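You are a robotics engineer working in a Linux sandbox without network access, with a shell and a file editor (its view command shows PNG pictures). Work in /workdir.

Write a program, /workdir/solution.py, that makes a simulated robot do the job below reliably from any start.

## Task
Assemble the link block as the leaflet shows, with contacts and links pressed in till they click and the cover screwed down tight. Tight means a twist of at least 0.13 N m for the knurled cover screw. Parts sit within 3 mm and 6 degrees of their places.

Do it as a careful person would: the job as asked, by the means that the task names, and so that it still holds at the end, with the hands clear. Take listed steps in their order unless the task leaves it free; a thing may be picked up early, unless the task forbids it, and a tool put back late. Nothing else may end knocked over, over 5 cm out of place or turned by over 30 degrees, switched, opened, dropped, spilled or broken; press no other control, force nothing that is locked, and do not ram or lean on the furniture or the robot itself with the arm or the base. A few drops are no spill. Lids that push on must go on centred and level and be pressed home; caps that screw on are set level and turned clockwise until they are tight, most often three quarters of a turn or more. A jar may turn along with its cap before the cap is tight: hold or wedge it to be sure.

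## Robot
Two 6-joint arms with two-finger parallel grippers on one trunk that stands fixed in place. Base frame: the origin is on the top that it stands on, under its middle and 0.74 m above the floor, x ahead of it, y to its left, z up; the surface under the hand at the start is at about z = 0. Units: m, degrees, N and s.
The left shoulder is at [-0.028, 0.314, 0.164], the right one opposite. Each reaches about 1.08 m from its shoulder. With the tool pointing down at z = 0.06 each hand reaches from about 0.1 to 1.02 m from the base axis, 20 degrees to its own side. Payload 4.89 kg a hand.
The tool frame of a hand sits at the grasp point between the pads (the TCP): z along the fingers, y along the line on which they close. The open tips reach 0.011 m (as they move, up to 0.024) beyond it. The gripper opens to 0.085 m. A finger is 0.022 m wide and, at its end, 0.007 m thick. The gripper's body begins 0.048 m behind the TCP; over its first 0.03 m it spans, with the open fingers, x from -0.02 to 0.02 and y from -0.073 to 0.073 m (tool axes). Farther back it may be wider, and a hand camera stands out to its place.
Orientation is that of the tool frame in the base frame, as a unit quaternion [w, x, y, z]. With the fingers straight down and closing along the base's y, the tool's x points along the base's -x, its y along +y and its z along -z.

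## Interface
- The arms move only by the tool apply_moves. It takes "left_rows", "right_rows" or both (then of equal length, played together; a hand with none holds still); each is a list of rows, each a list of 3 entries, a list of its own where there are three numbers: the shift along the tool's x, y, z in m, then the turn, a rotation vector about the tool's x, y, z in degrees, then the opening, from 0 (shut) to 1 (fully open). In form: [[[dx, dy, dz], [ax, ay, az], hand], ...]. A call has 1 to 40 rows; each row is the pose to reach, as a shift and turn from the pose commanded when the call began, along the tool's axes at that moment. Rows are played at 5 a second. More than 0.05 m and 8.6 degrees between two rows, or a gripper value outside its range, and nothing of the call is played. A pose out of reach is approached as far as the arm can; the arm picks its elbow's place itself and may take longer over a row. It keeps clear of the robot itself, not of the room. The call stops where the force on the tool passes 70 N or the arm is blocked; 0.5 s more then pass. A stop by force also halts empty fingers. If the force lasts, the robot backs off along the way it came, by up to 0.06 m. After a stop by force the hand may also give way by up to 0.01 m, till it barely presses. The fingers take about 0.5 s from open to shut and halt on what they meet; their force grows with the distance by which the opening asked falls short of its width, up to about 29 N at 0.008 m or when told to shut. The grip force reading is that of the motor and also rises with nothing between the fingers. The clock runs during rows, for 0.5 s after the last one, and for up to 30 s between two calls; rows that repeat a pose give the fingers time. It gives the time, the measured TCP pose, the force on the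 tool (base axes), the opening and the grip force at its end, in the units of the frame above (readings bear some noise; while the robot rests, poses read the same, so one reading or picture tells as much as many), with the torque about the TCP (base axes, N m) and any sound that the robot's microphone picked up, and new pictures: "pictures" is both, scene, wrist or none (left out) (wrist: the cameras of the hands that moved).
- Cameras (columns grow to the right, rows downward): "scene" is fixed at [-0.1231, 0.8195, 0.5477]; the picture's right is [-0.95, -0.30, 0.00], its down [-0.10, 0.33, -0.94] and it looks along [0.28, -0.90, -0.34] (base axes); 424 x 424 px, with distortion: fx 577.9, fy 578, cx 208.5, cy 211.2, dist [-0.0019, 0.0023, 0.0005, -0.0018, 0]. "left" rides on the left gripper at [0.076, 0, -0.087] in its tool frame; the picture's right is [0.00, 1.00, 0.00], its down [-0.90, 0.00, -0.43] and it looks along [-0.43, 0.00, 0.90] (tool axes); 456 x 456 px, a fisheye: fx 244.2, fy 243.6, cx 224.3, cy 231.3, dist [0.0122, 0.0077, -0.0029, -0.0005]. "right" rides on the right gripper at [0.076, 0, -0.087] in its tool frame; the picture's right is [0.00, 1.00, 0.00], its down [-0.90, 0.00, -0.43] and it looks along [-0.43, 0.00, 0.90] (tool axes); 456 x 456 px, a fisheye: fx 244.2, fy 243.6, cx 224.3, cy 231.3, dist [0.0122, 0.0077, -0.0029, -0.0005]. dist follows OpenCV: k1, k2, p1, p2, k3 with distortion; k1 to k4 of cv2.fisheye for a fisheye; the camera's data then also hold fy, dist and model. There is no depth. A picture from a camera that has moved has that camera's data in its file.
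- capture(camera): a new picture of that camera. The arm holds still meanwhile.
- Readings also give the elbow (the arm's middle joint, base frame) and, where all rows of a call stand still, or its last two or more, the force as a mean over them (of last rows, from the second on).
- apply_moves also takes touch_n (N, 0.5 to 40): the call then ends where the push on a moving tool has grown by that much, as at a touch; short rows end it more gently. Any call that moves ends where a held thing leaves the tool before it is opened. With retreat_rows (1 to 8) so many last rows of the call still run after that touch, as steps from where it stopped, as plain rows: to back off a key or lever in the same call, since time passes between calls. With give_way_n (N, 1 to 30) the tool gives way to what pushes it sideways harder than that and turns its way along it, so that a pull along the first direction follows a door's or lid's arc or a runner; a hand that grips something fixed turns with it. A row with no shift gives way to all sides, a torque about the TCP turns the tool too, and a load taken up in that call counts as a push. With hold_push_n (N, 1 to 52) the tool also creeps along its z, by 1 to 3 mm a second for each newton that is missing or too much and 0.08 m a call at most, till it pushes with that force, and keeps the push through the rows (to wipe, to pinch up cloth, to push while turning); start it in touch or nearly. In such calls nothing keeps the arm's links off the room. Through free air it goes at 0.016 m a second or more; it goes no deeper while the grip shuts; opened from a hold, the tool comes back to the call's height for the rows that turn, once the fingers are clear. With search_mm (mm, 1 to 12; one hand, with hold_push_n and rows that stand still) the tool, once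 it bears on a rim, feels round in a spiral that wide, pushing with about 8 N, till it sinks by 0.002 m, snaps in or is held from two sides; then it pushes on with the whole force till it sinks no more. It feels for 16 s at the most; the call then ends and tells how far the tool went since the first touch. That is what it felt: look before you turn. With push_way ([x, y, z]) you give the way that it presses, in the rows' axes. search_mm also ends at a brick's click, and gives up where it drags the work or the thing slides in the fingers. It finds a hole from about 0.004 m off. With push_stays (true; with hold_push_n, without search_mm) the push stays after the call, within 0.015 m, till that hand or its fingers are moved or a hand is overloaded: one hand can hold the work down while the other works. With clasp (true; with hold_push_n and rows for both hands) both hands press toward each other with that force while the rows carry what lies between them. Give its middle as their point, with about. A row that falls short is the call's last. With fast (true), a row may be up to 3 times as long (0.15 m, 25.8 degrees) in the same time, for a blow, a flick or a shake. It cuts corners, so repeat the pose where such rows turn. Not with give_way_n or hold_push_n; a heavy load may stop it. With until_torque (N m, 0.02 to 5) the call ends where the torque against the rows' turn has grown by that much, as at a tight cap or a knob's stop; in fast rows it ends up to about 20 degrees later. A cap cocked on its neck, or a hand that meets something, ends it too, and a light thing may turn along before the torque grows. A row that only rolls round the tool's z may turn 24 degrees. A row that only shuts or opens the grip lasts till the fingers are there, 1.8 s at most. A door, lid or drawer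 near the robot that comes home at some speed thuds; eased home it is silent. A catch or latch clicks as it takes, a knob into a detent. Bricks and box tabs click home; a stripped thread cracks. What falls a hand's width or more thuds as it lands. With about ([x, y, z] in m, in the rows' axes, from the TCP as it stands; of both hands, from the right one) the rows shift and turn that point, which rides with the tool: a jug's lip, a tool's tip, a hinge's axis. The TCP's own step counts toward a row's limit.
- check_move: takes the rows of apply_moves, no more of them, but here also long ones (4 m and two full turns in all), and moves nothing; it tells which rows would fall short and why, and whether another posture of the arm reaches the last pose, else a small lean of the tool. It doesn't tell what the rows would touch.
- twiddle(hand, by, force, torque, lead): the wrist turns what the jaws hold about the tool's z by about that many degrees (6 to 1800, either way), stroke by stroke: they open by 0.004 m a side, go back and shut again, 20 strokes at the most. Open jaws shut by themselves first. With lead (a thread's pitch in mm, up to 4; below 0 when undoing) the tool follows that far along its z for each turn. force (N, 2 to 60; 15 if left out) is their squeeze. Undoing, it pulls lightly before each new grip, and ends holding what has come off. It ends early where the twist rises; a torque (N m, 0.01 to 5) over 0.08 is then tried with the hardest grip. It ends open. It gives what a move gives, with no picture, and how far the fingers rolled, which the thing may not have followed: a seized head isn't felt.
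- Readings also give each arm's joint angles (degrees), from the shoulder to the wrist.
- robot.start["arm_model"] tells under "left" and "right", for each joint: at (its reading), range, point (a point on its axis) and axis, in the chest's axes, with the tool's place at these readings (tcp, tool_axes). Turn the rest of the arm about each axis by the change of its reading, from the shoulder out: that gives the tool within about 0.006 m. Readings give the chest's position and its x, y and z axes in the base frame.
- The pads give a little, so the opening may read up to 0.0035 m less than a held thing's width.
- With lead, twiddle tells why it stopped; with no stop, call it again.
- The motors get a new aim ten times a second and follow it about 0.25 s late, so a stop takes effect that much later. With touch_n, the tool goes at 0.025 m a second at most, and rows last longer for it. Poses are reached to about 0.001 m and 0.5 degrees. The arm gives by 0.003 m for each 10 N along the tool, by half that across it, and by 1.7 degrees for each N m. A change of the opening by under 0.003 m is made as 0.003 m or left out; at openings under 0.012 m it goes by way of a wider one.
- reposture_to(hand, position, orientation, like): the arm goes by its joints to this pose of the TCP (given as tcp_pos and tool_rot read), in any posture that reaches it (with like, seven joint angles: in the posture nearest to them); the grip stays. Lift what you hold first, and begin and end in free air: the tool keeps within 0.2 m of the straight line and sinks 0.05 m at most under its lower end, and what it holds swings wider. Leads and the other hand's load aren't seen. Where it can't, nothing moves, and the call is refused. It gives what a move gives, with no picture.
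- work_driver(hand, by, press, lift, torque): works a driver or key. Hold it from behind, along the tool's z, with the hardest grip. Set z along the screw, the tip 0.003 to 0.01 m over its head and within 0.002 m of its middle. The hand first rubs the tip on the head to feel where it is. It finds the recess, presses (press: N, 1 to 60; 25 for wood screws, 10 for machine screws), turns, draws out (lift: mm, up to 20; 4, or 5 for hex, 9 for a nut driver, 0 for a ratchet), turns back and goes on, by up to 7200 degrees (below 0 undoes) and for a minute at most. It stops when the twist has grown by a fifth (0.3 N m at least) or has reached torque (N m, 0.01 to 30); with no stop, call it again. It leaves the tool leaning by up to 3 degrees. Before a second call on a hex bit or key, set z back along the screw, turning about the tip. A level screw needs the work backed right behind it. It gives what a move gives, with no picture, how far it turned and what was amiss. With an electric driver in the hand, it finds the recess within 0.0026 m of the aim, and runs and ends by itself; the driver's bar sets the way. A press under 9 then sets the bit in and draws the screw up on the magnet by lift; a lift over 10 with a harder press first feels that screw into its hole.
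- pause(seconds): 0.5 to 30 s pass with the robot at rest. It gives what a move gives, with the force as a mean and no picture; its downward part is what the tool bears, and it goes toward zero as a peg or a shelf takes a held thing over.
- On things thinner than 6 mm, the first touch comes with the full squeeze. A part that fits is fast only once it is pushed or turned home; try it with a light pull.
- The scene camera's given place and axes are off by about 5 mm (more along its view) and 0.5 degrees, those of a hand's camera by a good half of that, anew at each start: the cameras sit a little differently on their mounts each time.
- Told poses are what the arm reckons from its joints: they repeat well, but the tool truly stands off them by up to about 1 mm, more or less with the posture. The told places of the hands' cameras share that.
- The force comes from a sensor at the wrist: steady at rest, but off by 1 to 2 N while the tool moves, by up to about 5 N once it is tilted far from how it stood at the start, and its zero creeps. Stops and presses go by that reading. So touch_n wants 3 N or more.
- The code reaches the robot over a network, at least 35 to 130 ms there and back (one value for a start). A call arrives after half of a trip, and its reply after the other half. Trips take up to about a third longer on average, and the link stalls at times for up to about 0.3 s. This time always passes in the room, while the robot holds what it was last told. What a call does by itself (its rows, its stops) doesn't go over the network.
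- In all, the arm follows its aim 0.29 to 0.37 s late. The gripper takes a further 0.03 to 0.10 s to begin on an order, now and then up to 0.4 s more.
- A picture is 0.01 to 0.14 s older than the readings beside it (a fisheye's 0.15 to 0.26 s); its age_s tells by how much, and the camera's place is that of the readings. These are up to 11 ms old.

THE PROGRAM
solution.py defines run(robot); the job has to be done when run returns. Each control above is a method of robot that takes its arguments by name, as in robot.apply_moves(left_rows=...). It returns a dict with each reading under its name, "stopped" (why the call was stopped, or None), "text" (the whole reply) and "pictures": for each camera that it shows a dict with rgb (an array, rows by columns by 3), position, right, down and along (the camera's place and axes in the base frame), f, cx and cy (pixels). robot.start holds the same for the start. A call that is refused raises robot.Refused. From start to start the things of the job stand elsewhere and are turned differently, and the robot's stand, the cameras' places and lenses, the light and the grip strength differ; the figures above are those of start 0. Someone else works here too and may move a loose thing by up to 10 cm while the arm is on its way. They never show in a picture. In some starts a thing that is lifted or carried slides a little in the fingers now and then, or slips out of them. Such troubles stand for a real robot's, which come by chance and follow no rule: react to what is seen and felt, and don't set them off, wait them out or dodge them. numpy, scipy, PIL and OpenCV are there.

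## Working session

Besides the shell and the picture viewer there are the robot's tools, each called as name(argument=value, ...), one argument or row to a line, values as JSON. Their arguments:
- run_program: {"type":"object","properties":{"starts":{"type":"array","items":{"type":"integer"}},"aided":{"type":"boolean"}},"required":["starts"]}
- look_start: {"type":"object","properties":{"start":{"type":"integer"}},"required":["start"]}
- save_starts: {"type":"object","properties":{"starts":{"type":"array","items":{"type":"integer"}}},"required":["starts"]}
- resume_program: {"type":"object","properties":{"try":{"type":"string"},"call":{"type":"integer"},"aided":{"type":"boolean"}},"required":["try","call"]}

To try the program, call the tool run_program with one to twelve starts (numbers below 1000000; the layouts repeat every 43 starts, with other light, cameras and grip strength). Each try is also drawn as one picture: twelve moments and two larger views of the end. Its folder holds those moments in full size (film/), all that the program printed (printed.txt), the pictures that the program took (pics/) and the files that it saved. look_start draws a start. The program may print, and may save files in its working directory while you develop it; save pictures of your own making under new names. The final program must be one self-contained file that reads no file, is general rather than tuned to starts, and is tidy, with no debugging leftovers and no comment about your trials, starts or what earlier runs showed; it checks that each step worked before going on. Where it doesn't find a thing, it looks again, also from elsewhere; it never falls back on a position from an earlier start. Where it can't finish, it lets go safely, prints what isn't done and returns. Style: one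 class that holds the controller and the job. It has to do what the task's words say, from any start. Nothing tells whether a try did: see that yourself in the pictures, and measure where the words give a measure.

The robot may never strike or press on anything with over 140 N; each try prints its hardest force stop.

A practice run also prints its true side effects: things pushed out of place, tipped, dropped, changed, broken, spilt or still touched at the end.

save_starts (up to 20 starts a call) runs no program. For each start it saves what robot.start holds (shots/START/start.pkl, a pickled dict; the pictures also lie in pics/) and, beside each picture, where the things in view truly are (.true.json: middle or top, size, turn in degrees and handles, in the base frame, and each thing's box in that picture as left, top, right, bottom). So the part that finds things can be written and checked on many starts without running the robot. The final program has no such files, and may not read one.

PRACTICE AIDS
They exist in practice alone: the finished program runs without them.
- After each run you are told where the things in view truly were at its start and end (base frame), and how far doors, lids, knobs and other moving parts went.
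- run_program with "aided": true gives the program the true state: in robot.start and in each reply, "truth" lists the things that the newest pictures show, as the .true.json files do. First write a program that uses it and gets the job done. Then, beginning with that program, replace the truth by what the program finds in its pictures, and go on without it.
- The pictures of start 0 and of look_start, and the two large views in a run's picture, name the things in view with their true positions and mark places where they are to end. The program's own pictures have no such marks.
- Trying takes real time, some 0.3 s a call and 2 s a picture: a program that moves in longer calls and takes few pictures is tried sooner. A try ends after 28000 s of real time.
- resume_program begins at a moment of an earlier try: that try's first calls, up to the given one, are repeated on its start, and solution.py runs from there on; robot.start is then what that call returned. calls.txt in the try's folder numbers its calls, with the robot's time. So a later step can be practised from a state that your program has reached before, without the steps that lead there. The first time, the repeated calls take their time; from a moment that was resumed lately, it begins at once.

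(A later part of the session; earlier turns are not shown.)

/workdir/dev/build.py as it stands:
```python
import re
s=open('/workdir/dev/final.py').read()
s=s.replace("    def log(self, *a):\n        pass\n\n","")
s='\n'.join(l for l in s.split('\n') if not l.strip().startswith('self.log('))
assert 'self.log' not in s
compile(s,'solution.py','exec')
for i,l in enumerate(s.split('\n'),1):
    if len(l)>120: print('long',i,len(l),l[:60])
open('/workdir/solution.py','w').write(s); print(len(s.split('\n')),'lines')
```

run_program(
  starts=[86,87,88,89,90,91,92,93,94,95],
  aided=true,
)

```text
start 86: the program ran to its end; ended at 871 s after 331 calls; force stops 0; side effects: none; picture: runs/052_start86/film.png
truly, at the start (base frame, m): blue contact base middle [0.354, -0.233, 0.036], turned -84.0 degrees; white phase barrier middle [0.342, -0.389, 0.027], turned -101.0 degrees; white phase barrier middle [0.334, -0.431, 0.027], turned -101.0 degrees; amber clear cover middle [0.189, -0.229, 0.032], turned -113.0 degrees; heavy fork contact middle [0.24, 0.028, 0.024], turned -71.0 degrees; heavy fork contact middle [0.22, -0.035, 0.024], turned -129.0 degrees; heavy fork contact middle [0.298, 0.01, 0.024], turned -97.0 degrees; heavy fork contact middle [0.278, -0.053, 0.024], turned -80.0 degrees; heavy fork contact middle [0.355, -0.009, 0.024], turned -86.0 degrees; heavy fork contact middle [0.335, -0.072, 0.024], turned -66.0 degrees; red blade link middle [0.233, -0.416, 0.023], turned -101.0 degrees; yellow blade link middle [0.225, -0.461, 0.023], turned -101.0 degrees; blue blade link middle [0.242, -0.37, 0.023], turned -101.0 degrees; knurled cover screw middle [0.3, -0.473, 0.018], turned 29.0 degrees; knurled cover screw middle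 [0.353, -0.483, 0.018], turned 50.0 degrees; green kit board middle [0.286, -0.426, 0.008], turned -101.0 degrees
truly, at the end (base frame, m): blue contact base middle [0.353, -0.232, 0.036], turned -84.0 degrees; white phase barrier middle [0.351, -0.212, 0.046], turned -84.0 degrees; white phase barrier middle [0.355, -0.252, 0.046], turned -84.0 degrees; amber clear cover middle [0.353, -0.233, 0.079], turned -84.0 degrees; heavy fork contact middle [0.336, -0.274, 0.031], turned -84.0 degrees; heavy fork contact middle [0.331, -0.235, 0.031], turned -85.0 degrees; heavy fork contact middle [0.327, -0.195, 0.031], turned -83.0 degrees; red blade link middle [0.349, -0.193, 0.05], turned -84.0 degrees; yellow blade link middle [0.353, -0.232, 0.05], turned -84.0 degrees; blue blade link middle [0.358, -0.272, 0.05], turned -84.0 degrees; knurled cover screw middle [0.345, -0.163, 0.074], turned 17.0 degrees; knurled cover screw middle [0.361, -0.302, 0.074], turned 51.0 degrees; link block leaflet middle [0.543, -0.283, 0.133], turned -94.0 degrees; green kit board middle [0.189, -0.229, 0.011], turned -113.0 degrees; green kit board middle [0.288, -0.022, 0.008], turned -108.0 degrees; green kit board middle [0.286, -0.425, 0.008], turned -101.0 degrees
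The link block is assembled.

start 87: the program ran to its end; ended at 875 s after 322 calls; force stops 0; side effects: none; picture: runs/052_start87/film.png
truly, at the start (base frame, m): blue contact base middle [0.344, -0.241, 0.036], turned -96.0 degrees; white phase barrier middle [0.281, -0.377, 0.027], turned -82.0 degrees; white phase barrier middle [0.287, -0.418, 0.027], turned -82.0 degrees; amber clear cover middle [0.208, -0.236, 0.032], turned -75.0 degrees; heavy fork contact middle [0.284, 0.025, 0.024], turned -81.0 degrees; heavy fork contact middle [0.252, -0.033, 0.024], turned -140.0 degrees; heavy fork contact middle [0.336, -0.003, 0.024], turned -108.0 degrees; heavy fork contact middle [0.305, -0.062, 0.024], turned -90.0 degrees; heavy fork contact middle [0.389, -0.032, 0.024], turned -97.0 degrees; heavy fork contact middle [0.358, -0.09, 0.024], turned -77.0 degrees; red blade link middle [0.187, -0.436, 0.023], turned -82.0 degrees; yellow blade link middle [0.193, -0.482, 0.023], turned -82.0 degrees; blue blade link middle [0.18, -0.391, 0.023], turned -82.0 degrees; knurled cover screw middle [0.268, -0.47, 0.018], turned 48.0 degrees; knurled cover screw middle [0.321, -0.462, 0.018], turned 68.0 degrees; green kit board middle [0.24, -0.429, 0.008], turned -82.0 degrees
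truly, at the end (base frame, m): blue contact base middle [0.343, -0.241, 0.036], turned -97.0 degrees; white phase barrier middle [0.346, -0.221, 0.046], turned -97.0 degrees; white phase barrier middle [0.341, -0.26, 0.046], turned -96.0 degrees; amber clear cover middle [0.343, -0.241, 0.079], turned -97.0 degrees; heavy fork contact middle [0.317, -0.278, 0.031], turned -97.0 degrees; heavy fork contact middle [0.322, -0.238, 0.031], turned -97.0 degrees; heavy fork contact middle [0.326, -0.198, 0.031], turned -97.0 degrees; red blade link middle [0.348, -0.201, 0.05], turned -96.0 degrees; yellow blade link middle [0.343, -0.241, 0.05], turned -97.0 degrees; blue blade link middle [0.339, -0.28, 0.05], turned -97.0 degrees; knurled cover screw middle [0.351, -0.171, 0.074], turned -45.0 degrees; knurled cover screw middle [0.335, -0.31, 0.074], turned -17.0 degrees; green kit board middle [0.208, -0.236, 0.011], turned -75.0 degrees; link block leaflet middle [0.586, -0.313, 0.133], turned -90.0 degrees; green kit board middle [0.321, -0.033, 0.008], turned -118.0 degrees; green kit board middle [0.279, -0.43, 0.008], turned -83.0 degrees
The link block is assembled.

start 88: the program ran to its end; ended at 947 s after 342 calls; force stops 0; side effects: none; picture: runs/052_start88/film.png
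truly, at the start (base frame, m): blue contact base middle [0.343, -0.25, 0.036], turned -99.0 degrees; white phase barrier middle [0.321, -0.399, 0.027], turned -97.0 degrees; white phase barrier middle [0.315, -0.441, 0.027], turned -97.0 degrees; amber clear cover middle [0.231, -0.238, 0.032], turned -85.0 degrees; heavy fork contact middle [0.164, -0.034, 0.024], turned -36.0 degrees; heavy fork contact middle [0.183, -0.097, 0.024], turned -94.0 degrees; heavy fork contact middle [0.221, -0.016, 0.024], turned -62.0 degrees; heavy fork contact middle [0.241, -0.079, 0.024], turned -45.0 degrees; heavy fork contact middle [0.278, 0.002, 0.024], turned -51.0 degrees; heavy fork contact middle [0.298, -0.061, 0.024], turned -31.0 degrees; red blade link middle [0.214, -0.432, 0.023], turned -97.0 degrees; yellow blade link middle [0.208, -0.478, 0.023], turned -97.0 degrees; blue blade link middle [0.219, -0.386, 0.023], turned -97.0 degrees; knurled cover screw middle [0.284, -0.485, 0.018], turned 33.0 degrees; knurled cover screw middle [0.337, -0.492, 0.018], turned 53.0 degrees; green kit board middle [0.267, -0.439, 0.008], turned -97.0 degrees
truly, at the end (base frame, m): blue contact base middle [0.341, -0.249, 0.036], turned -99.0 degrees; white phase barrier middle [0.344, -0.229, 0.046], turned -100.0 degrees; white phase barrier middle [0.338, -0.269, 0.046], turned -99.0 degrees; amber clear cover middle [0.341, -0.249, 0.079], turned -99.0 degrees; heavy fork contact middle [0.313, -0.285, 0.031], turned -100.0 degrees; heavy fork contact middle [0.319, -0.246, 0.031], turned -100.0 degrees; heavy fork contact middle [0.326, -0.206, 0.031], turned -99.0 degrees; red blade link middle [0.348, -0.21, 0.05], turned -99.0 degrees; yellow blade link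 middle [0.341, -0.249, 0.05], turned -99.0 degrees; blue blade link middle [0.335, -0.289, 0.05], turned -99.0 degrees; knurled cover screw middle [0.352, -0.18, 0.074], turned 13.0 degrees; knurled cover screw middle [0.33, -0.318, 0.074], turned 23.0 degrees; link block leaflet middle [0.569, -0.246, 0.133], turned -75.0 degrees; green kit board middle [0.231, -0.238, 0.011], turned -85.0 degrees; green kit board middle [0.227, -0.05, 0.008], turned -72.0 degrees; green kit board middle [0.276, -0.439, 0.008], turned -98.0 degrees
The link block is assembled.

start 89: the program ran to its end; ended at 885 s after 317 calls; force stops 0; side effects: none; picture: runs/052_start89/film.png
truly, at the start (base frame, m): blue contact base middle [0.338, -0.234, 0.036], turned -93.0 degrees; white phase barrier middle [0.372, -0.4, 0.027], turned -98.0 degrees; white phase barrier middle [0.366, -0.441, 0.027], turned -98.0 degrees; amber clear cover middle [0.207, -0.256, 0.032], turned -107.0 degrees; heavy fork contact middle [0.237, 0.016, 0.024], turned -37.0 degrees; heavy fork contact middle [0.254, -0.048, 0.024], turned -96.0 degrees; heavy fork contact middle [0.294, 0.032, 0.024], turned -64.0 degrees; heavy fork contact middle [0.312, -0.032, 0.024], turned -47.0 degrees; heavy fork contact middle [0.352, 0.048, 0.024], turned -53.0 degrees; heavy fork contact middle [0.37, -0.015, 0.024], turned -33.0 degrees; red blade link middle [0.265, -0.431, 0.023], turned -98.0 degrees; yellow blade link middle [0.258, -0.477, 0.023], turned -98.0 degrees; blue blade link middle [0.271, -0.386, 0.023], turned -98.0 degrees; knurled cover screw middle [0.334, -0.485, 0.018], turned 32.0 degrees; knurled cover screw middle [0.388, -0.493, 0.018], turned 53.0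 degrees; link block leaflet middle [0.577, -0.176, 0.133], turned -90.0 degrees
truly, at the end (base frame, m): blue contact base middle [0.338, -0.233, 0.036], turned -92.0 degrees; white phase barrier middle [0.338, -0.213, 0.046], turned -93.0 degrees; white phase barrier middle [0.336, -0.253, 0.046], turned -92.0 degrees; amber clear cover middle [0.338, -0.233, 0.078], turned -92.0 degrees; heavy fork contact middle [0.314, -0.272, 0.031], turned -92.0 degrees; heavy fork contact middle [0.316, -0.232, 0.031], turned -93.0 degrees; heavy fork contact middle [0.317, -0.192, 0.031], turned -92.0 degrees; red blade link middle [0.339, -0.193, 0.05], turned -92.0 degrees; yellow blade link middle [0.338, -0.233, 0.05], turned -92.0 degrees; blue blade link middle [0.336, -0.273, 0.05], turned -92.0 degrees; knurled cover screw middle [0.341, -0.163, 0.074], turned 19.0 degrees; knurled cover screw middle [0.335, -0.303, 0.074], turned 40.0 degrees; link block leaflet middle [0.577, -0.176, 0.133], turned -90.0 degrees; green kit board middle [0.207, -0.256, 0.011], turned -107.0 degrees; green kit board middle [0.305, 0.002, 0.008], turned -74.0 degrees; green kit board middle [0.319, -0.439, 0.008], turned -98.0 degrees
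The link block is assembled.

start 90: the program ran to its end; ended at 899 s after 344 calls; force stops 0; side effects: none; picture: runs/052_start90/film.png
truly, at the start (base frame, m): blue contact base middle [0.373, -0.252, 0.036], turned -87.0 degrees; white phase barrier middle [0.348, -0.395, 0.027], turned -92.0 degrees; white phase barrier middle [0.347, -0.437, 0.027], turned -92.0 degrees; amber clear cover middle [0.24, -0.222, 0.032], turned -82.0 degrees; heavy fork contact middle [0.223, 0.033, 0.024], turned -77.0 degrees; heavy fork contact middle [0.196, -0.028, 0.024], turned -135.0 degrees; heavy fork contact middle [0.278, 0.008, 0.024], turned -104.0 degrees; heavy fork contact middle [0.251, -0.052, 0.024], turned -86.0 degrees; heavy fork contact middle [0.333, -0.016, 0.024], turned -93.0 degrees; heavy fork contact middle [0.306, -0.077, 0.024], turned -73.0 degrees; red blade link middle [0.245, -0.438, 0.023], turned -92.0 degrees; yellow blade link middle [0.243, -0.484, 0.023], turned -92.0 degrees; blue blade link middle [0.246, -0.392, 0.023], turned -92.0 degrees; knurled cover screw middle [0.319, -0.484, 0.018], turned 38.0 degrees; knurled cover screw middle [0.373, -0.486, 0.018], turned 59.0 degrees; green kit board middle [0.299, -0.44, 0.008], turned -92.0 degrees
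truly, at the end (base frame, m): blue contact base middle [0.372, -0.251, 0.036], turned -87.0 degrees; white phase barrier middle [0.371, -0.231, 0.046], turned -88.0 degrees; white phase barrier middle [0.373, -0.271, 0.046], turned -87.0 degrees; amber clear cover middle [0.372, -0.251, 0.079], turned -87.0 degrees; heavy fork contact middle [0.352, -0.292, 0.031], turned -87.0 degrees; heavy fork contact middle [0.35, -0.252, 0.031], turned -87.0 degrees; heavy fork contact middle [0.348, -0.212, 0.031], turned -87.0 degrees; heavy fork contact middle [0.392, -0.21, 0.031], turned -87.0 degrees; red blade link middle [0.37, -0.211, 0.05], turned -87.0 degrees; yellow blade link middle [0.372, -0.251, 0.05], turned -87.0 degrees; blue blade link middle [0.374, -0.291, 0.05], turned -87.0 degrees; knurled cover screw middle [0.368, -0.181, 0.074], turned 29.0 degrees; knurled cover screw middle [0.375, -0.321, 0.074], turned 49.0 degrees; link block leaflet middle [0.584, -0.187, 0.133], turned -93.0 degrees; green kit board middle [0.24, -0.222, 0.011], turned -82.0 degrees; green kit board middle [0.263, -0.022, 0.008], turned -114.0 degrees
The link block is assembled.

start 91: the program ran to its end; ended at 840 s after 327 calls; force stops 0; side effects: none; picture: runs/052_start91/film.png
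truly, at the start (base frame, m): blue contact base middle [0.34, -0.239, 0.036], turned -81.0 degrees; white phase barrier middle [0.306, -0.397, 0.027], turned -87.0 degrees; white phase barrier middle [0.308, -0.439, 0.027], turned -87.0 degrees; amber clear cover middle [0.193, -0.255, 0.032], turned -104.0 degrees; heavy fork contact middle [0.214, -0.011, 0.024], turned -33.0 degrees; heavy fork contact middle [0.237, -0.073, 0.024], turned -91.0 degrees; heavy fork contact middle [0.27, 0.009, 0.024], turned -60.0 degrees; heavy fork contact middle [0.293, -0.053, 0.024], turned -42.0 degrees; heavy fork contact middle [0.327, 0.03, 0.024], turned -48.0 degrees; heavy fork contact middle [0.349, -0.032, 0.024], turned -28.0 degrees; red blade link middle [0.206, -0.448, 0.023], turned -87.0 degrees; yellow blade link middle [0.208, -0.494, 0.023], turned -87.0 degrees; blue blade link middle [0.204, -0.402, 0.023], turned -87.0 degrees; knurled cover screw middle [0.284, -0.488, 0.018], turned 42.0 degrees; knurled cover screw middle [0.338, -0.486, 0.018], turned 63.0 degrees; green kit board middle [0.26, -0.445, 0.008], turned -87.0 degrees
truly, at the end (base frame, m): blue contact base middle [0.34, -0.238, 0.036], turned -81.0 degrees; white phase barrier middle [0.337, -0.219, 0.046], turned -81.0 degrees; white phase barrier middle [0.344, -0.258, 0.046], turned -81.0 degrees; amber clear cover middle [0.34, -0.239, 0.079], turned -81.0 degrees; heavy fork contact middle [0.325, -0.282, 0.031], turned -81.0 degrees; heavy fork contact middle [0.319, -0.242, 0.031], turned -81.0 degrees; heavy fork contact middle [0.312, -0.203, 0.031], turned -81.0 degrees; red blade link middle [0.334, -0.199, 0.05], turned -81.0 degrees; yellow blade link middle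 [0.34, -0.238, 0.05], turned -81.0 degrees; blue blade link middle [0.347, -0.278, 0.05], turned -81.0 degrees; knurled cover screw middle [0.329, -0.169, 0.074], turned 32.0 degrees; knurled cover screw middle [0.352, -0.308, 0.074], turned 50.0 degrees; link block leaflet middle [0.551, -0.263, 0.133], turned -96.0 degrees; green kit board middle [0.193, -0.255, 0.011], turned -104.0 degrees; green kit board middle [0.283, -0.021, 0.008], turned -70.0 degrees; green kit board middle [0.278, -0.445, 0.008], turned -88.0 degrees
The link block is assembled.

start 92: the program ran to its end; ended at 898 s after 324 calls; force stops 0; side effects: none; picture: runs/052_start92/film.png
truly, at the start (base frame, m): blue contact base middle [0.366, -0.248, 0.036], turned -90.0 degrees; white phase barrier middle [0.312, -0.379, 0.027], turned -90.0 degrees; white phase barrier middle [0.312, -0.421, 0.027], turned -90.0 degrees; amber clear cover middle [0.215, -0.222, 0.032], turned -90.0 degrees; heavy fork contact middle [0.183, 0.001, 0.024], turned -52.0 degrees; heavy fork contact middle [0.185, -0.065, 0.024], turned -110.0 degrees; heavy fork contact middle [0.243, 0.002, 0.024], turned -79.0 degrees; heavy fork contact middle [0.245, -0.064, 0.024], turned -61.0 degrees; heavy fork contact middle [0.303, 0.003, 0.024], turned -67.0 degrees; heavy fork contact middle [0.305, -0.063, 0.024], turned -47.0 degrees; red blade link middle [0.21, -0.425, 0.023], turned -90.0 degrees; yellow blade link middle [0.21, -0.471, 0.023], turned -90.0 degrees; blue blade link middle [0.21, -0.379, 0.023], turned -90.0 degrees; knurled cover screw middle [0.286, -0.469, 0.018], turned 40.0 degrees; knurled cover screw middle [0.34, -0.469, 0.018], turned 61.0 degrees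; link block leaflet middle [0.532, -0.238, 0.133], turned -90.0 degrees
truly, at the end (base frame, m): blue contact base middle [0.367, -0.244, 0.036], turned -88.0 degrees; white phase barrier middle [0.367, -0.223, 0.046], turned -88.0 degrees; white phase barrier middle [0.368, -0.264, 0.046], turned -88.0 degrees; amber clear cover middle [0.367, -0.244, 0.079], turned -88.0 degrees; heavy fork contact middle [0.347, -0.284, 0.031], turned -89.0 degrees; heavy fork contact middle [0.346, -0.244, 0.031], turned -88.0 degrees; heavy fork contact middle [0.344, -0.204, 0.031], turned -88.0 degrees; red blade link middle [0.366, -0.204, 0.05], turned -88.0 degrees; yellow blade link middle [0.367, -0.244, 0.05], turned -88.0 degrees; blue blade link middle [0.369, -0.284, 0.05], turned -88.0 degrees; knurled cover screw middle [0.365, -0.174, 0.074], turned 7.0 degrees; knurled cover screw middle [0.37, -0.314, 0.074], turned 46.0 degrees; link block leaflet middle [0.532, -0.238, 0.133], turned -90.0 degrees; green kit board middle [0.215, -0.222, 0.011], turned -90.0 degrees; green kit board middle [0.245, -0.029, 0.008], turned -89.0 degrees; green kit board middle [0.274, -0.425, 0.008], turned -90.0 degrees
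The link block is assembled.

start 93: the program ran to its end; ended at 985 s after 392 calls; force stops 0; side effects: none; picture: runs/052_start93/film.png
truly, at the start (base frame, m): blue contact base middle [0.361, -0.238, 0.036], turned -100.0 degrees; white phase barrier middle [0.341, -0.383, 0.027], turned -93.0 degrees; white phase barrier middle [0.339, -0.425, 0.027], turned -93.0 degrees; amber clear cover middle [0.247, -0.223, 0.032], turned -92.0 degrees; heavy fork contact middle [0.261, -0.021, 0.024], turned -32.0 degrees; heavy fork contact middle [0.284, -0.083, 0.024], turned -91.0 degrees; heavy fork contact middle [0.317, 0.0, 0.024], turned -59.0 degrees; heavy fork contact middle [0.34, -0.062, 0.024], turned -41.0 degrees; heavy fork contact middle [0.373, 0.021, 0.024], turned -48.0 degrees; heavy fork contact middle [0.396, -0.04, 0.024], turned -28.0 degrees; red blade link middle [0.237, -0.424, 0.023], turned -93.0 degrees; yellow blade link middle [0.234, -0.47, 0.023], turned -93.0 degrees; blue blade link middle [0.239, -0.378, 0.023], turned -93.0 degrees; knurled cover screw middle [0.31, -0.472, 0.018], turned 37.0 degrees; knurled cover screw middle [0.364, -0.474, 0.018], turned 58.0 degrees; green kit board middle [0.29, -0.427, 0.008], turned -93.0 degrees
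truly, at the end (base frame, m): blue contact base middle [0.361, -0.236, 0.036], turned -100.0 degrees; white phase barrier middle [0.364, -0.216, 0.046], turned -100.0 degrees; white phase barrier middle [0.358, -0.256, 0.046], turned -100.0 degrees; amber clear cover middle [0.361, -0.236, 0.079], turned -100.0 degrees; heavy fork contact middle [0.333, -0.272, 0.031], turned -100.0 degrees; heavy fork contact middle [0.34, -0.232, 0.031], turned -100.0 degrees; heavy fork contact middle [0.346, -0.193, 0.031], turned -100.0 degrees; red blade link middle [0.368, -0.197, 0.05], turned -100.0 degrees; yellow blade link middle [0.361, -0.236, 0.05], turned -100.0 degrees; blue blade link middle [0.354, -0.276, 0.05], turned -100.0 degrees; knurled cover screw middle [0.373, -0.167, 0.074], turned -26.0 degrees; knurled cover screw middle [0.349, -0.305, 0.074], turned 43.0 degrees; green kit board middle [0.247, -0.223, 0.011], turned -92.0 degrees; link block leaflet middle [0.598, -0.288, 0.133], turned -85.0 degrees; green kit board middle [0.329, -0.029, 0.008], turned -69.0 degrees; green kit board middle [0.292, -0.427, 0.008], turned -93.0 degrees
A contact needs another go: it slipped out of the fingers.
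The link block is assembled.

start 94: the program ran to its end; ended at 896 s after 335 calls; force stops 0; side effects: none; picture: runs/052_start94/film.png
truly, at the start (base frame, m): blue contact base middle [0.378, -0.236, 0.036], turned -79.0 degrees; white phase barrier middle [0.314, -0.379, 0.027], turned -94.0 degrees; white phase barrier middle [0.311, -0.421, 0.027], turned -94.0 degrees; amber clear cover middle [0.221, -0.239, 0.032], turned -78.0 degrees; heavy fork contact middle [0.177, 0.01, 0.024], turned -70.0 degrees; heavy fork contact middle [0.157, -0.053, 0.024], turned -129.0 degrees; heavy fork contact middle [0.234, -0.008, 0.024], turned -97.0 degrees; heavy fork contact middle [0.214, -0.071, 0.024], turned -80.0 degrees; heavy fork contact middle [0.291, -0.026, 0.024], turned -86.0 degrees; heavy fork contact middle [0.271, -0.089, 0.024], turned -66.0 degrees; red blade link middle [0.209, -0.417, 0.023], turned -94.0 degrees; yellow blade link middle [0.205, -0.463, 0.023], turned -94.0 degrees; blue blade link middle [0.212, -0.371, 0.023], turned -94.0 degrees; knurled cover screw middle [0.281, -0.467, 0.018], turned 35.0 degrees; knurled cover screw middle [0.335, -0.471, 0.018], turned 56.0 degrees; link block leaflet middle [0.586, -0.128, 0.133], turned -93.0 degrees
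truly, at the end (base frame, m): blue contact base middle [0.377, -0.236, 0.036], turned -80.0 degrees; white phase barrier middle [0.373, -0.217, 0.046], turned -79.0 degrees; white phase barrier middle [0.381, -0.256, 0.046], turned -80.0 degrees; amber clear cover middle [0.377, -0.236, 0.079], turned -80.0 degrees; heavy fork contact middle [0.363, -0.279, 0.031], turned -79.0 degrees; heavy fork contact middle [0.355, -0.24, 0.031], turned -79.0 degrees; heavy fork contact middle [0.348, -0.201, 0.031], turned -79.0 degrees; red blade link middle [0.37, -0.197, 0.05], turned -79.0 degrees; yellow blade link middle [0.377, -0.236, 0.05], turned -80.0 degrees; blue blade link middle [0.384, -0.275, 0.05], turned -79.0 degrees; knurled cover screw middle [0.364, -0.167, 0.074], turned 38.0 degrees; knurled cover screw middle [0.39, -0.305, 0.074], turned 47.0 degrees; green kit board middle [0.221, -0.239, 0.011], turned -78.0 degrees; link block leaflet middle [0.586, -0.128, 0.133], turned -93.0 degrees; green kit board middle [0.222, -0.039, 0.008], turned -107.0 degrees; green kit board middle [0.277, -0.421, 0.008], turned -94.0 degrees
The link block is assembled.

start 95: the program ran to its end; ended at 829 s after 313 calls; force stops 0; side effects: none; picture: runs/052_start95/film.png
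truly, at the start (base frame, m): blue contact base middle [0.325, -0.237, 0.036], turned -84.0 degrees; white phase barrier middle [0.357, -0.375, 0.027], turned -78.0 degrees; white phase barrier middle [0.366, -0.416, 0.027], turned -78.0 degrees; amber clear cover middle [0.201, -0.207, 0.032], turned -89.0 degrees; heavy fork contact middle [0.254, -0.007, 0.024], turned -50.0 degrees; heavy fork contact middle [0.257, -0.073, 0.024], turned -109.0 degrees; heavy fork contact middle [0.314, -0.004, 0.024], turned -77.0 degrees; heavy fork contact middle [0.317, -0.07, 0.024], turned -60.0 degrees; heavy fork contact middle [0.374, -0.002, 0.024], turned -66.0 degrees; heavy fork contact middle [0.377, -0.067, 0.024], turned -46.0 degrees; red blade link middle [0.267, -0.441, 0.023], turned -78.0 degrees; yellow blade link middle [0.277, -0.486, 0.023], turned -78.0 degrees; blue blade link middle [0.258, -0.396, 0.023], turned -78.0 degrees; knurled cover screw middle [0.351, -0.469, 0.018], turned 52.0 degrees; knurled cover screw middle [0.403, -0.457, 0.018], turned 72.0 degrees; green kit board middle [0.32, -0.43, 0.008], turned -78.0 degrees
truly, at the end (base frame, m): blue contact base middle [0.324, -0.236, 0.036], turned -84.0 degrees; white phase barrier middle [0.321, -0.217, 0.046], turned -84.0 degrees; white phase barrier middle [0.326, -0.256, 0.046], turned -84.0 degrees; amber clear cover middle [0.324, -0.236, 0.078], turned -84.0 degrees; heavy fork contact middle [0.306, -0.279, 0.031], turned -84.0 degrees; heavy fork contact middle [0.302, -0.239, 0.031], turned -84.0 degrees; heavy fork contact middle [0.297, -0.199, 0.031], turned -84.0 degrees; heavy fork contact middle [0.341, -0.194, 0.031], turned -84.0 degrees; red blade link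 middle [0.319, -0.197, 0.05], turned -84.0 degrees; yellow blade link middle [0.324, -0.236, 0.05], turned -84.0 degrees; blue blade link middle [0.328, -0.276, 0.05], turned -84.0 degrees; knurled cover screw middle [0.316, -0.167, 0.074], turned 27.0 degrees; knurled cover screw middle [0.332, -0.306, 0.074], turned 47.0 degrees; link block leaflet middle [0.574, -0.26, 0.133], turned -89.0 degrees; green kit board middle [0.201, -0.207, 0.011], turned -89.0 degrees; green kit board middle [0.313, -0.039, 0.008], turned -87.0 degrees
The link block is assembled.
```

```bash
cd /workdir && python3 dev/sum.py '052_*' 2>&1 | cut -c1-330; cat dev/barr2.py | head -30; cat dev/srch.py | head -30
```

```text
== 052_start86 | The link block is assembled.
  parts 14 odd ['screw@[  1. -70.] z80 t0 y0 #318']
  press [-0.4, -0.1, 0.3, 0.5, 0.4, 0.2, 1.2, 1.3, 0.9, 0.8, 0.7, 0.3, 0.0]
  barr ['[4.1, None]', '[0.5, None]', '[0.3, 2.3]', '[0.1, 2.3]', '[0.1, -0.1]']
  search 2 pop 0 short [] minshare 0.2982 locate []
== 052_start87 | The link block is assembled.
  parts 14 odd ['screw@[ -1. -70.] z80 t0 y0 #309']
  press [-1.2, 0.3, 0.3, 0.6, 0.3, 0.1, 1.2, 1.0, 1.1, 0.2, 0.3, 0.5, 0.3]
  barr ['[0.3, None]', '[0.1, 0.1]']
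  search 0 pop 0 short [] minshare 0.332 locate []
== 052_start88 | The link block is assembled.
  parts 14 odd ['screw@[  0. -71.] z80 t0 y0 #329']
  press [0.1, 0.2, 0.2, 0.5, 0.7, 0.1, 1.3, 1.2, 0.5, 0.1, 0.2, 0.1, 0.2]
  barr ['[1.5, None]', '[-0.3, None]', '[0.5, -0.1]']
  search 5 pop 0 short ['#156'] minshare 0.3452 locate []
== 052_start89 | The link block is assembled.
  parts 14 odd ['screw@[ -1. -70.] z80 t0 y0 #304']
  press [0.8, 0.1, 0.6, 0.8, 0.9, 0.7, 1.2, 1.5, 1.1, 0.7, 0.6, 0.8, 0.7]
  barr ['[0.3, None]', '[0.3, -0.1]']
  search 2 pop 0 short [] minshare 0.3152 locate []
== 052_start90 | The link block is assembled.
  parts 14 odd ['screw@[ -1. -70.] z80 t0 y0 #331']
  press [0.2, 0.3, 0.4, 0.4, 0.4, 0.3, 0.9, 0.6, 1.2, 0.5, 0.5, 0.3, 0.2]
  barr ['[0.5, None]', '[0.5, 3.5]', '[0.3, 1.5]', '[0.3, -1.9]', '[0.5, 0.1]']
  search 5 pop 0 short [] minshare 0.3082 locate []
== 052_start91 | The link block is assembled.
  parts 14 odd ['screw@[  1. -70.] z80 t0 y0 #314']
  press [0.9, 0.1, 0.2, 0.5, 0.2, 0.4, 0.9, 1.2, 0.9, 0.9, 0.6, 0.5, 0.5]
  barr ['[0.1, None]', '[0.3, -0.5]']
  search 5 pop 0 short [] minshare 0.3512 locate []
== 052_start92 | The link block is assembled.
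  parts 14 odd ['screw@[  1. -69.] z80 t0 y0 #311']
  press [0.4, 0.7, 0.8, 0.8, -0.1, 0.6, 1.1, 0.9, 1.4, 0.6, 0.6, 0.3, 0.4]
  barr ['[0.5, None]', '[0.5, -0.3]']
  search 3 pop 0 short [] minshare 0.3341 locate []
== 052_start93 | A contact: slip. | The link block is assembled.
  parts 14 odd ['screw@[  0. -70.] z80 t0 y0 #379']
  press [0.5, 0.4, -0.2, 0.4, -0.0, 0.4, 0.7, 1.0, 1.1, 0.5, 0.3, -0.0, 0.1]
  barr ['[2.7, None]', '[1.7, None]', '[2.1, None]', '[-2.3, None]', '[0.1, None]', '[-0.1, -0.1]']
  search 5 pop 0 short [] minshare 0.43 locate ['1.2802', '0.7917']
== 052_start94 | The link block is assembled.
  parts 14 odd ['screw@[ -0. -70.] z80 t0 y0 #322']
  press [0.1, 0.4, 0.1, 0.3, 0.4, 0.1, 0.8, 0.6, 0.6, 0.1, 0.2, -0.1, 0.0]
  barr ['[2.5, None]', '[-0.3, None]', '[0.3, -0.7]']
  search 1 pop 0 short [] minshare 0.3375 locate []
== 052_start95 | The link block is assembled.
  parts 14 odd ['screw@[ -1. -70.] z80 t0 y0 #300']
  press [-0.4, 0.3, 0.3, 0.8, 0.8, 0.6, 1.3, 1.7, 1.3, 1.0, 0.8, 0.6, 0.9]
  barr ['[0.1, None]', '[0.7, -0.7]']
  search 2 pop 0 short [] minshare 0.2661 locate []
import sys,glob,pickle,numpy as np
def rot(a): c,s=np.cos(np.radians(a)),np.sin(np.radians(a)); return np.array([[c,-s],[s,c]])
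for pat in sys.argv[1:]:
 for d in sorted(glob.glob('/workdir/runs/'+pat)):
    S={1:[],-1:[]}
    for f in sorted(glob.glob(d+'/p_*.pkl')):
        p=pickle.load(open(f,'rb')); T=p['r'].get('truth')
        if not T: continue
        b=[t for t in T if t['name']=='blue contact base']
        if not b: continue
        b=b[0]; by=b['yaw']+90
        for t in T:
            if 'barrier' in t['name']:
                q=(np.array(t['centre'][:2])-b['centre'][:2])@rot(by)*1e3
                if abs(q[0])<45 and abs(q[1])<85 and t['centre'][2]<0.05:
                    s=int(np.sign(q[1]))
                    S[s].append(('+' if abs(q[1])>20.3 else '-' if abs(q[1])<19.7 else '')+str(t['tilt']))
    if S[1]: print(d.split('/')[-1],' '.join(S[1]),' || ',' '.join(S[-1]))
import sys,glob,re,numpy as np,collections
S=collections.defaultdict(list)
for pat in sys.argv[1:]:
 for d in sorted(glob.glob('/workdir/runs/'+pat)):
    try: L=open(d+'/log.txt').read().split('\n')
    except: continue
    for i,l in enumerate(L):
        if 'search_mm' in l:
            who=re.search(r't\S+ insert<(\S+)',l)[1].split('<')[-1]; t=float(re.search(r' t(\S+)',l)[1]); t0=float(re.search(r' t(\S+)',L[i-1])[1])
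            z0=float(re.search(r'\[(.*?)\]',L[i-1])[1].split()[2]); z1=float(re.search(r'\[(.*?)\]',l)[1].split()[2])
            F=np.array(re.search(r'F \[(.*?)\]',l)[1].split(),float)
            m=re.search(r'first touch: \[(.*?)\]',l); w=np.array(m[1].split(','),float)*1e3 if m else None
            why=l.split('}')[-1]; why=re.sub(r"'the left tool went.*?\]'",'',why); why=re.sub(r'stopped in row \d+ \(left hand\): ','',why)
            res=float(re.search(r'\[(.*?)\]',L[i+1])[1].split()[2])*1e3
            S[who].append((d.split('/')[-1][2:].replace('_start','/'),round(t-t0,1),round(z0-z1,1),w.round(1).tolist() if m else None,round(np.hypot(*F[:2]),1),round(res,1),why[:70]))
for k,v in S.items():
    print(k,len(v),'long',sum(x[1]>10 for x in v))
    for x in v:
        if k in('fit_cover',) or x[1]>7 or x[4]>3: print('  ',*x)
```

```bash
cd /workdir && python3 dev/build.py && python3 - <<'E'
import ast,re,collections
s=open('solution.py').read(); t=ast.parse(s)
names=collections.Counter(re.findall(r'[A-Za-z_]\w*',s))
for n in ast.walk(t):
    if isinstance(n,ast.FunctionDef):
        if names[n.name]<2: print('unused def',n.name)
        st={x.id for x in ast.walk(n) if isinstance(x,ast.Name) and isinstance(x.ctx,ast.Store)}|{a.arg for a in n.args.args}
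        ld={x.id for x in ast.walk(n) if isinstance(x,ast.Name) and isinstance(x.ctx,ast.Load)}
        u=st-ld-{'_','self'}
        if u: print(n.name,'unused',u)
for n in t.body:
    if isinstance(n,ast.Assign):
        for x in ast.walk(n):
            if isinstance(x,ast.Name) and isinstance(x.ctx,ast.Store) and names[x.id]<2: print('unused const',x.id)
print(re.findall(r'open\(|truth|pickle|start \d|debug|TODO',s))
E
grep -n "#" solution.py; python3 -m pyflakes solution.py 2>&1 | head -3
```

```text
1230 lines
unused def run
unused def __init__
[]
16:TIP = 0.0238                                  # fingertips beyond the TCP
17:CAMERA = np.array([0.076, 0, -0.087 - TIP])   # wrist camera from the fingertips, tool axes
18:CLEAR = 0.125                                 # fingertip height that clears all the work
19:HUB = np.array([0.27, -0.2, 0.15])            # free air over the middle of the kit
20:SLIDE = 0.014                                 # how far a part may have slid down in the fingers
21:FINE = 0.0006                                 # cell of the maps in which a loose part is measured
23:# The kit: places on the base and on the two trays.
24:SOCKETS = [(x, y) for x in (0.022, -0.022) for y in (0.04, 0, -0.04)]   # back row first
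33:# Shapes, as solids stacked on the z axis: size in x and y, bottom, top, and whether it is round.
46:COVER_RISE = 0.047   # from its stand to the posts
47:# How high the foot of each kind of part stands in its tray and in the block.
49:# Ways to hold each kind: the line on which the fingers close, the width, the stretch
50:# of z that they may touch, and the size across.
61:# Colour, outline and height by which each thing is first picked out, and the widest gap in its colour.
69:# Kinds of model edge, the mix of colours in which each one brightens outward, and
70:# whether it shows on a thing's near side (1), its far side (-1) or on both (0).
103:    # ---------------------------------------------------------------- motion
220:    # ---------------------------------------------------------------- vision
475:    # -------------------------------------------------------------- handling
553:    # --------------------------------------------- a part that has gone astray
927:    # ------------------------------------------------------------------- job
python3.13: No module named pyflakes
```

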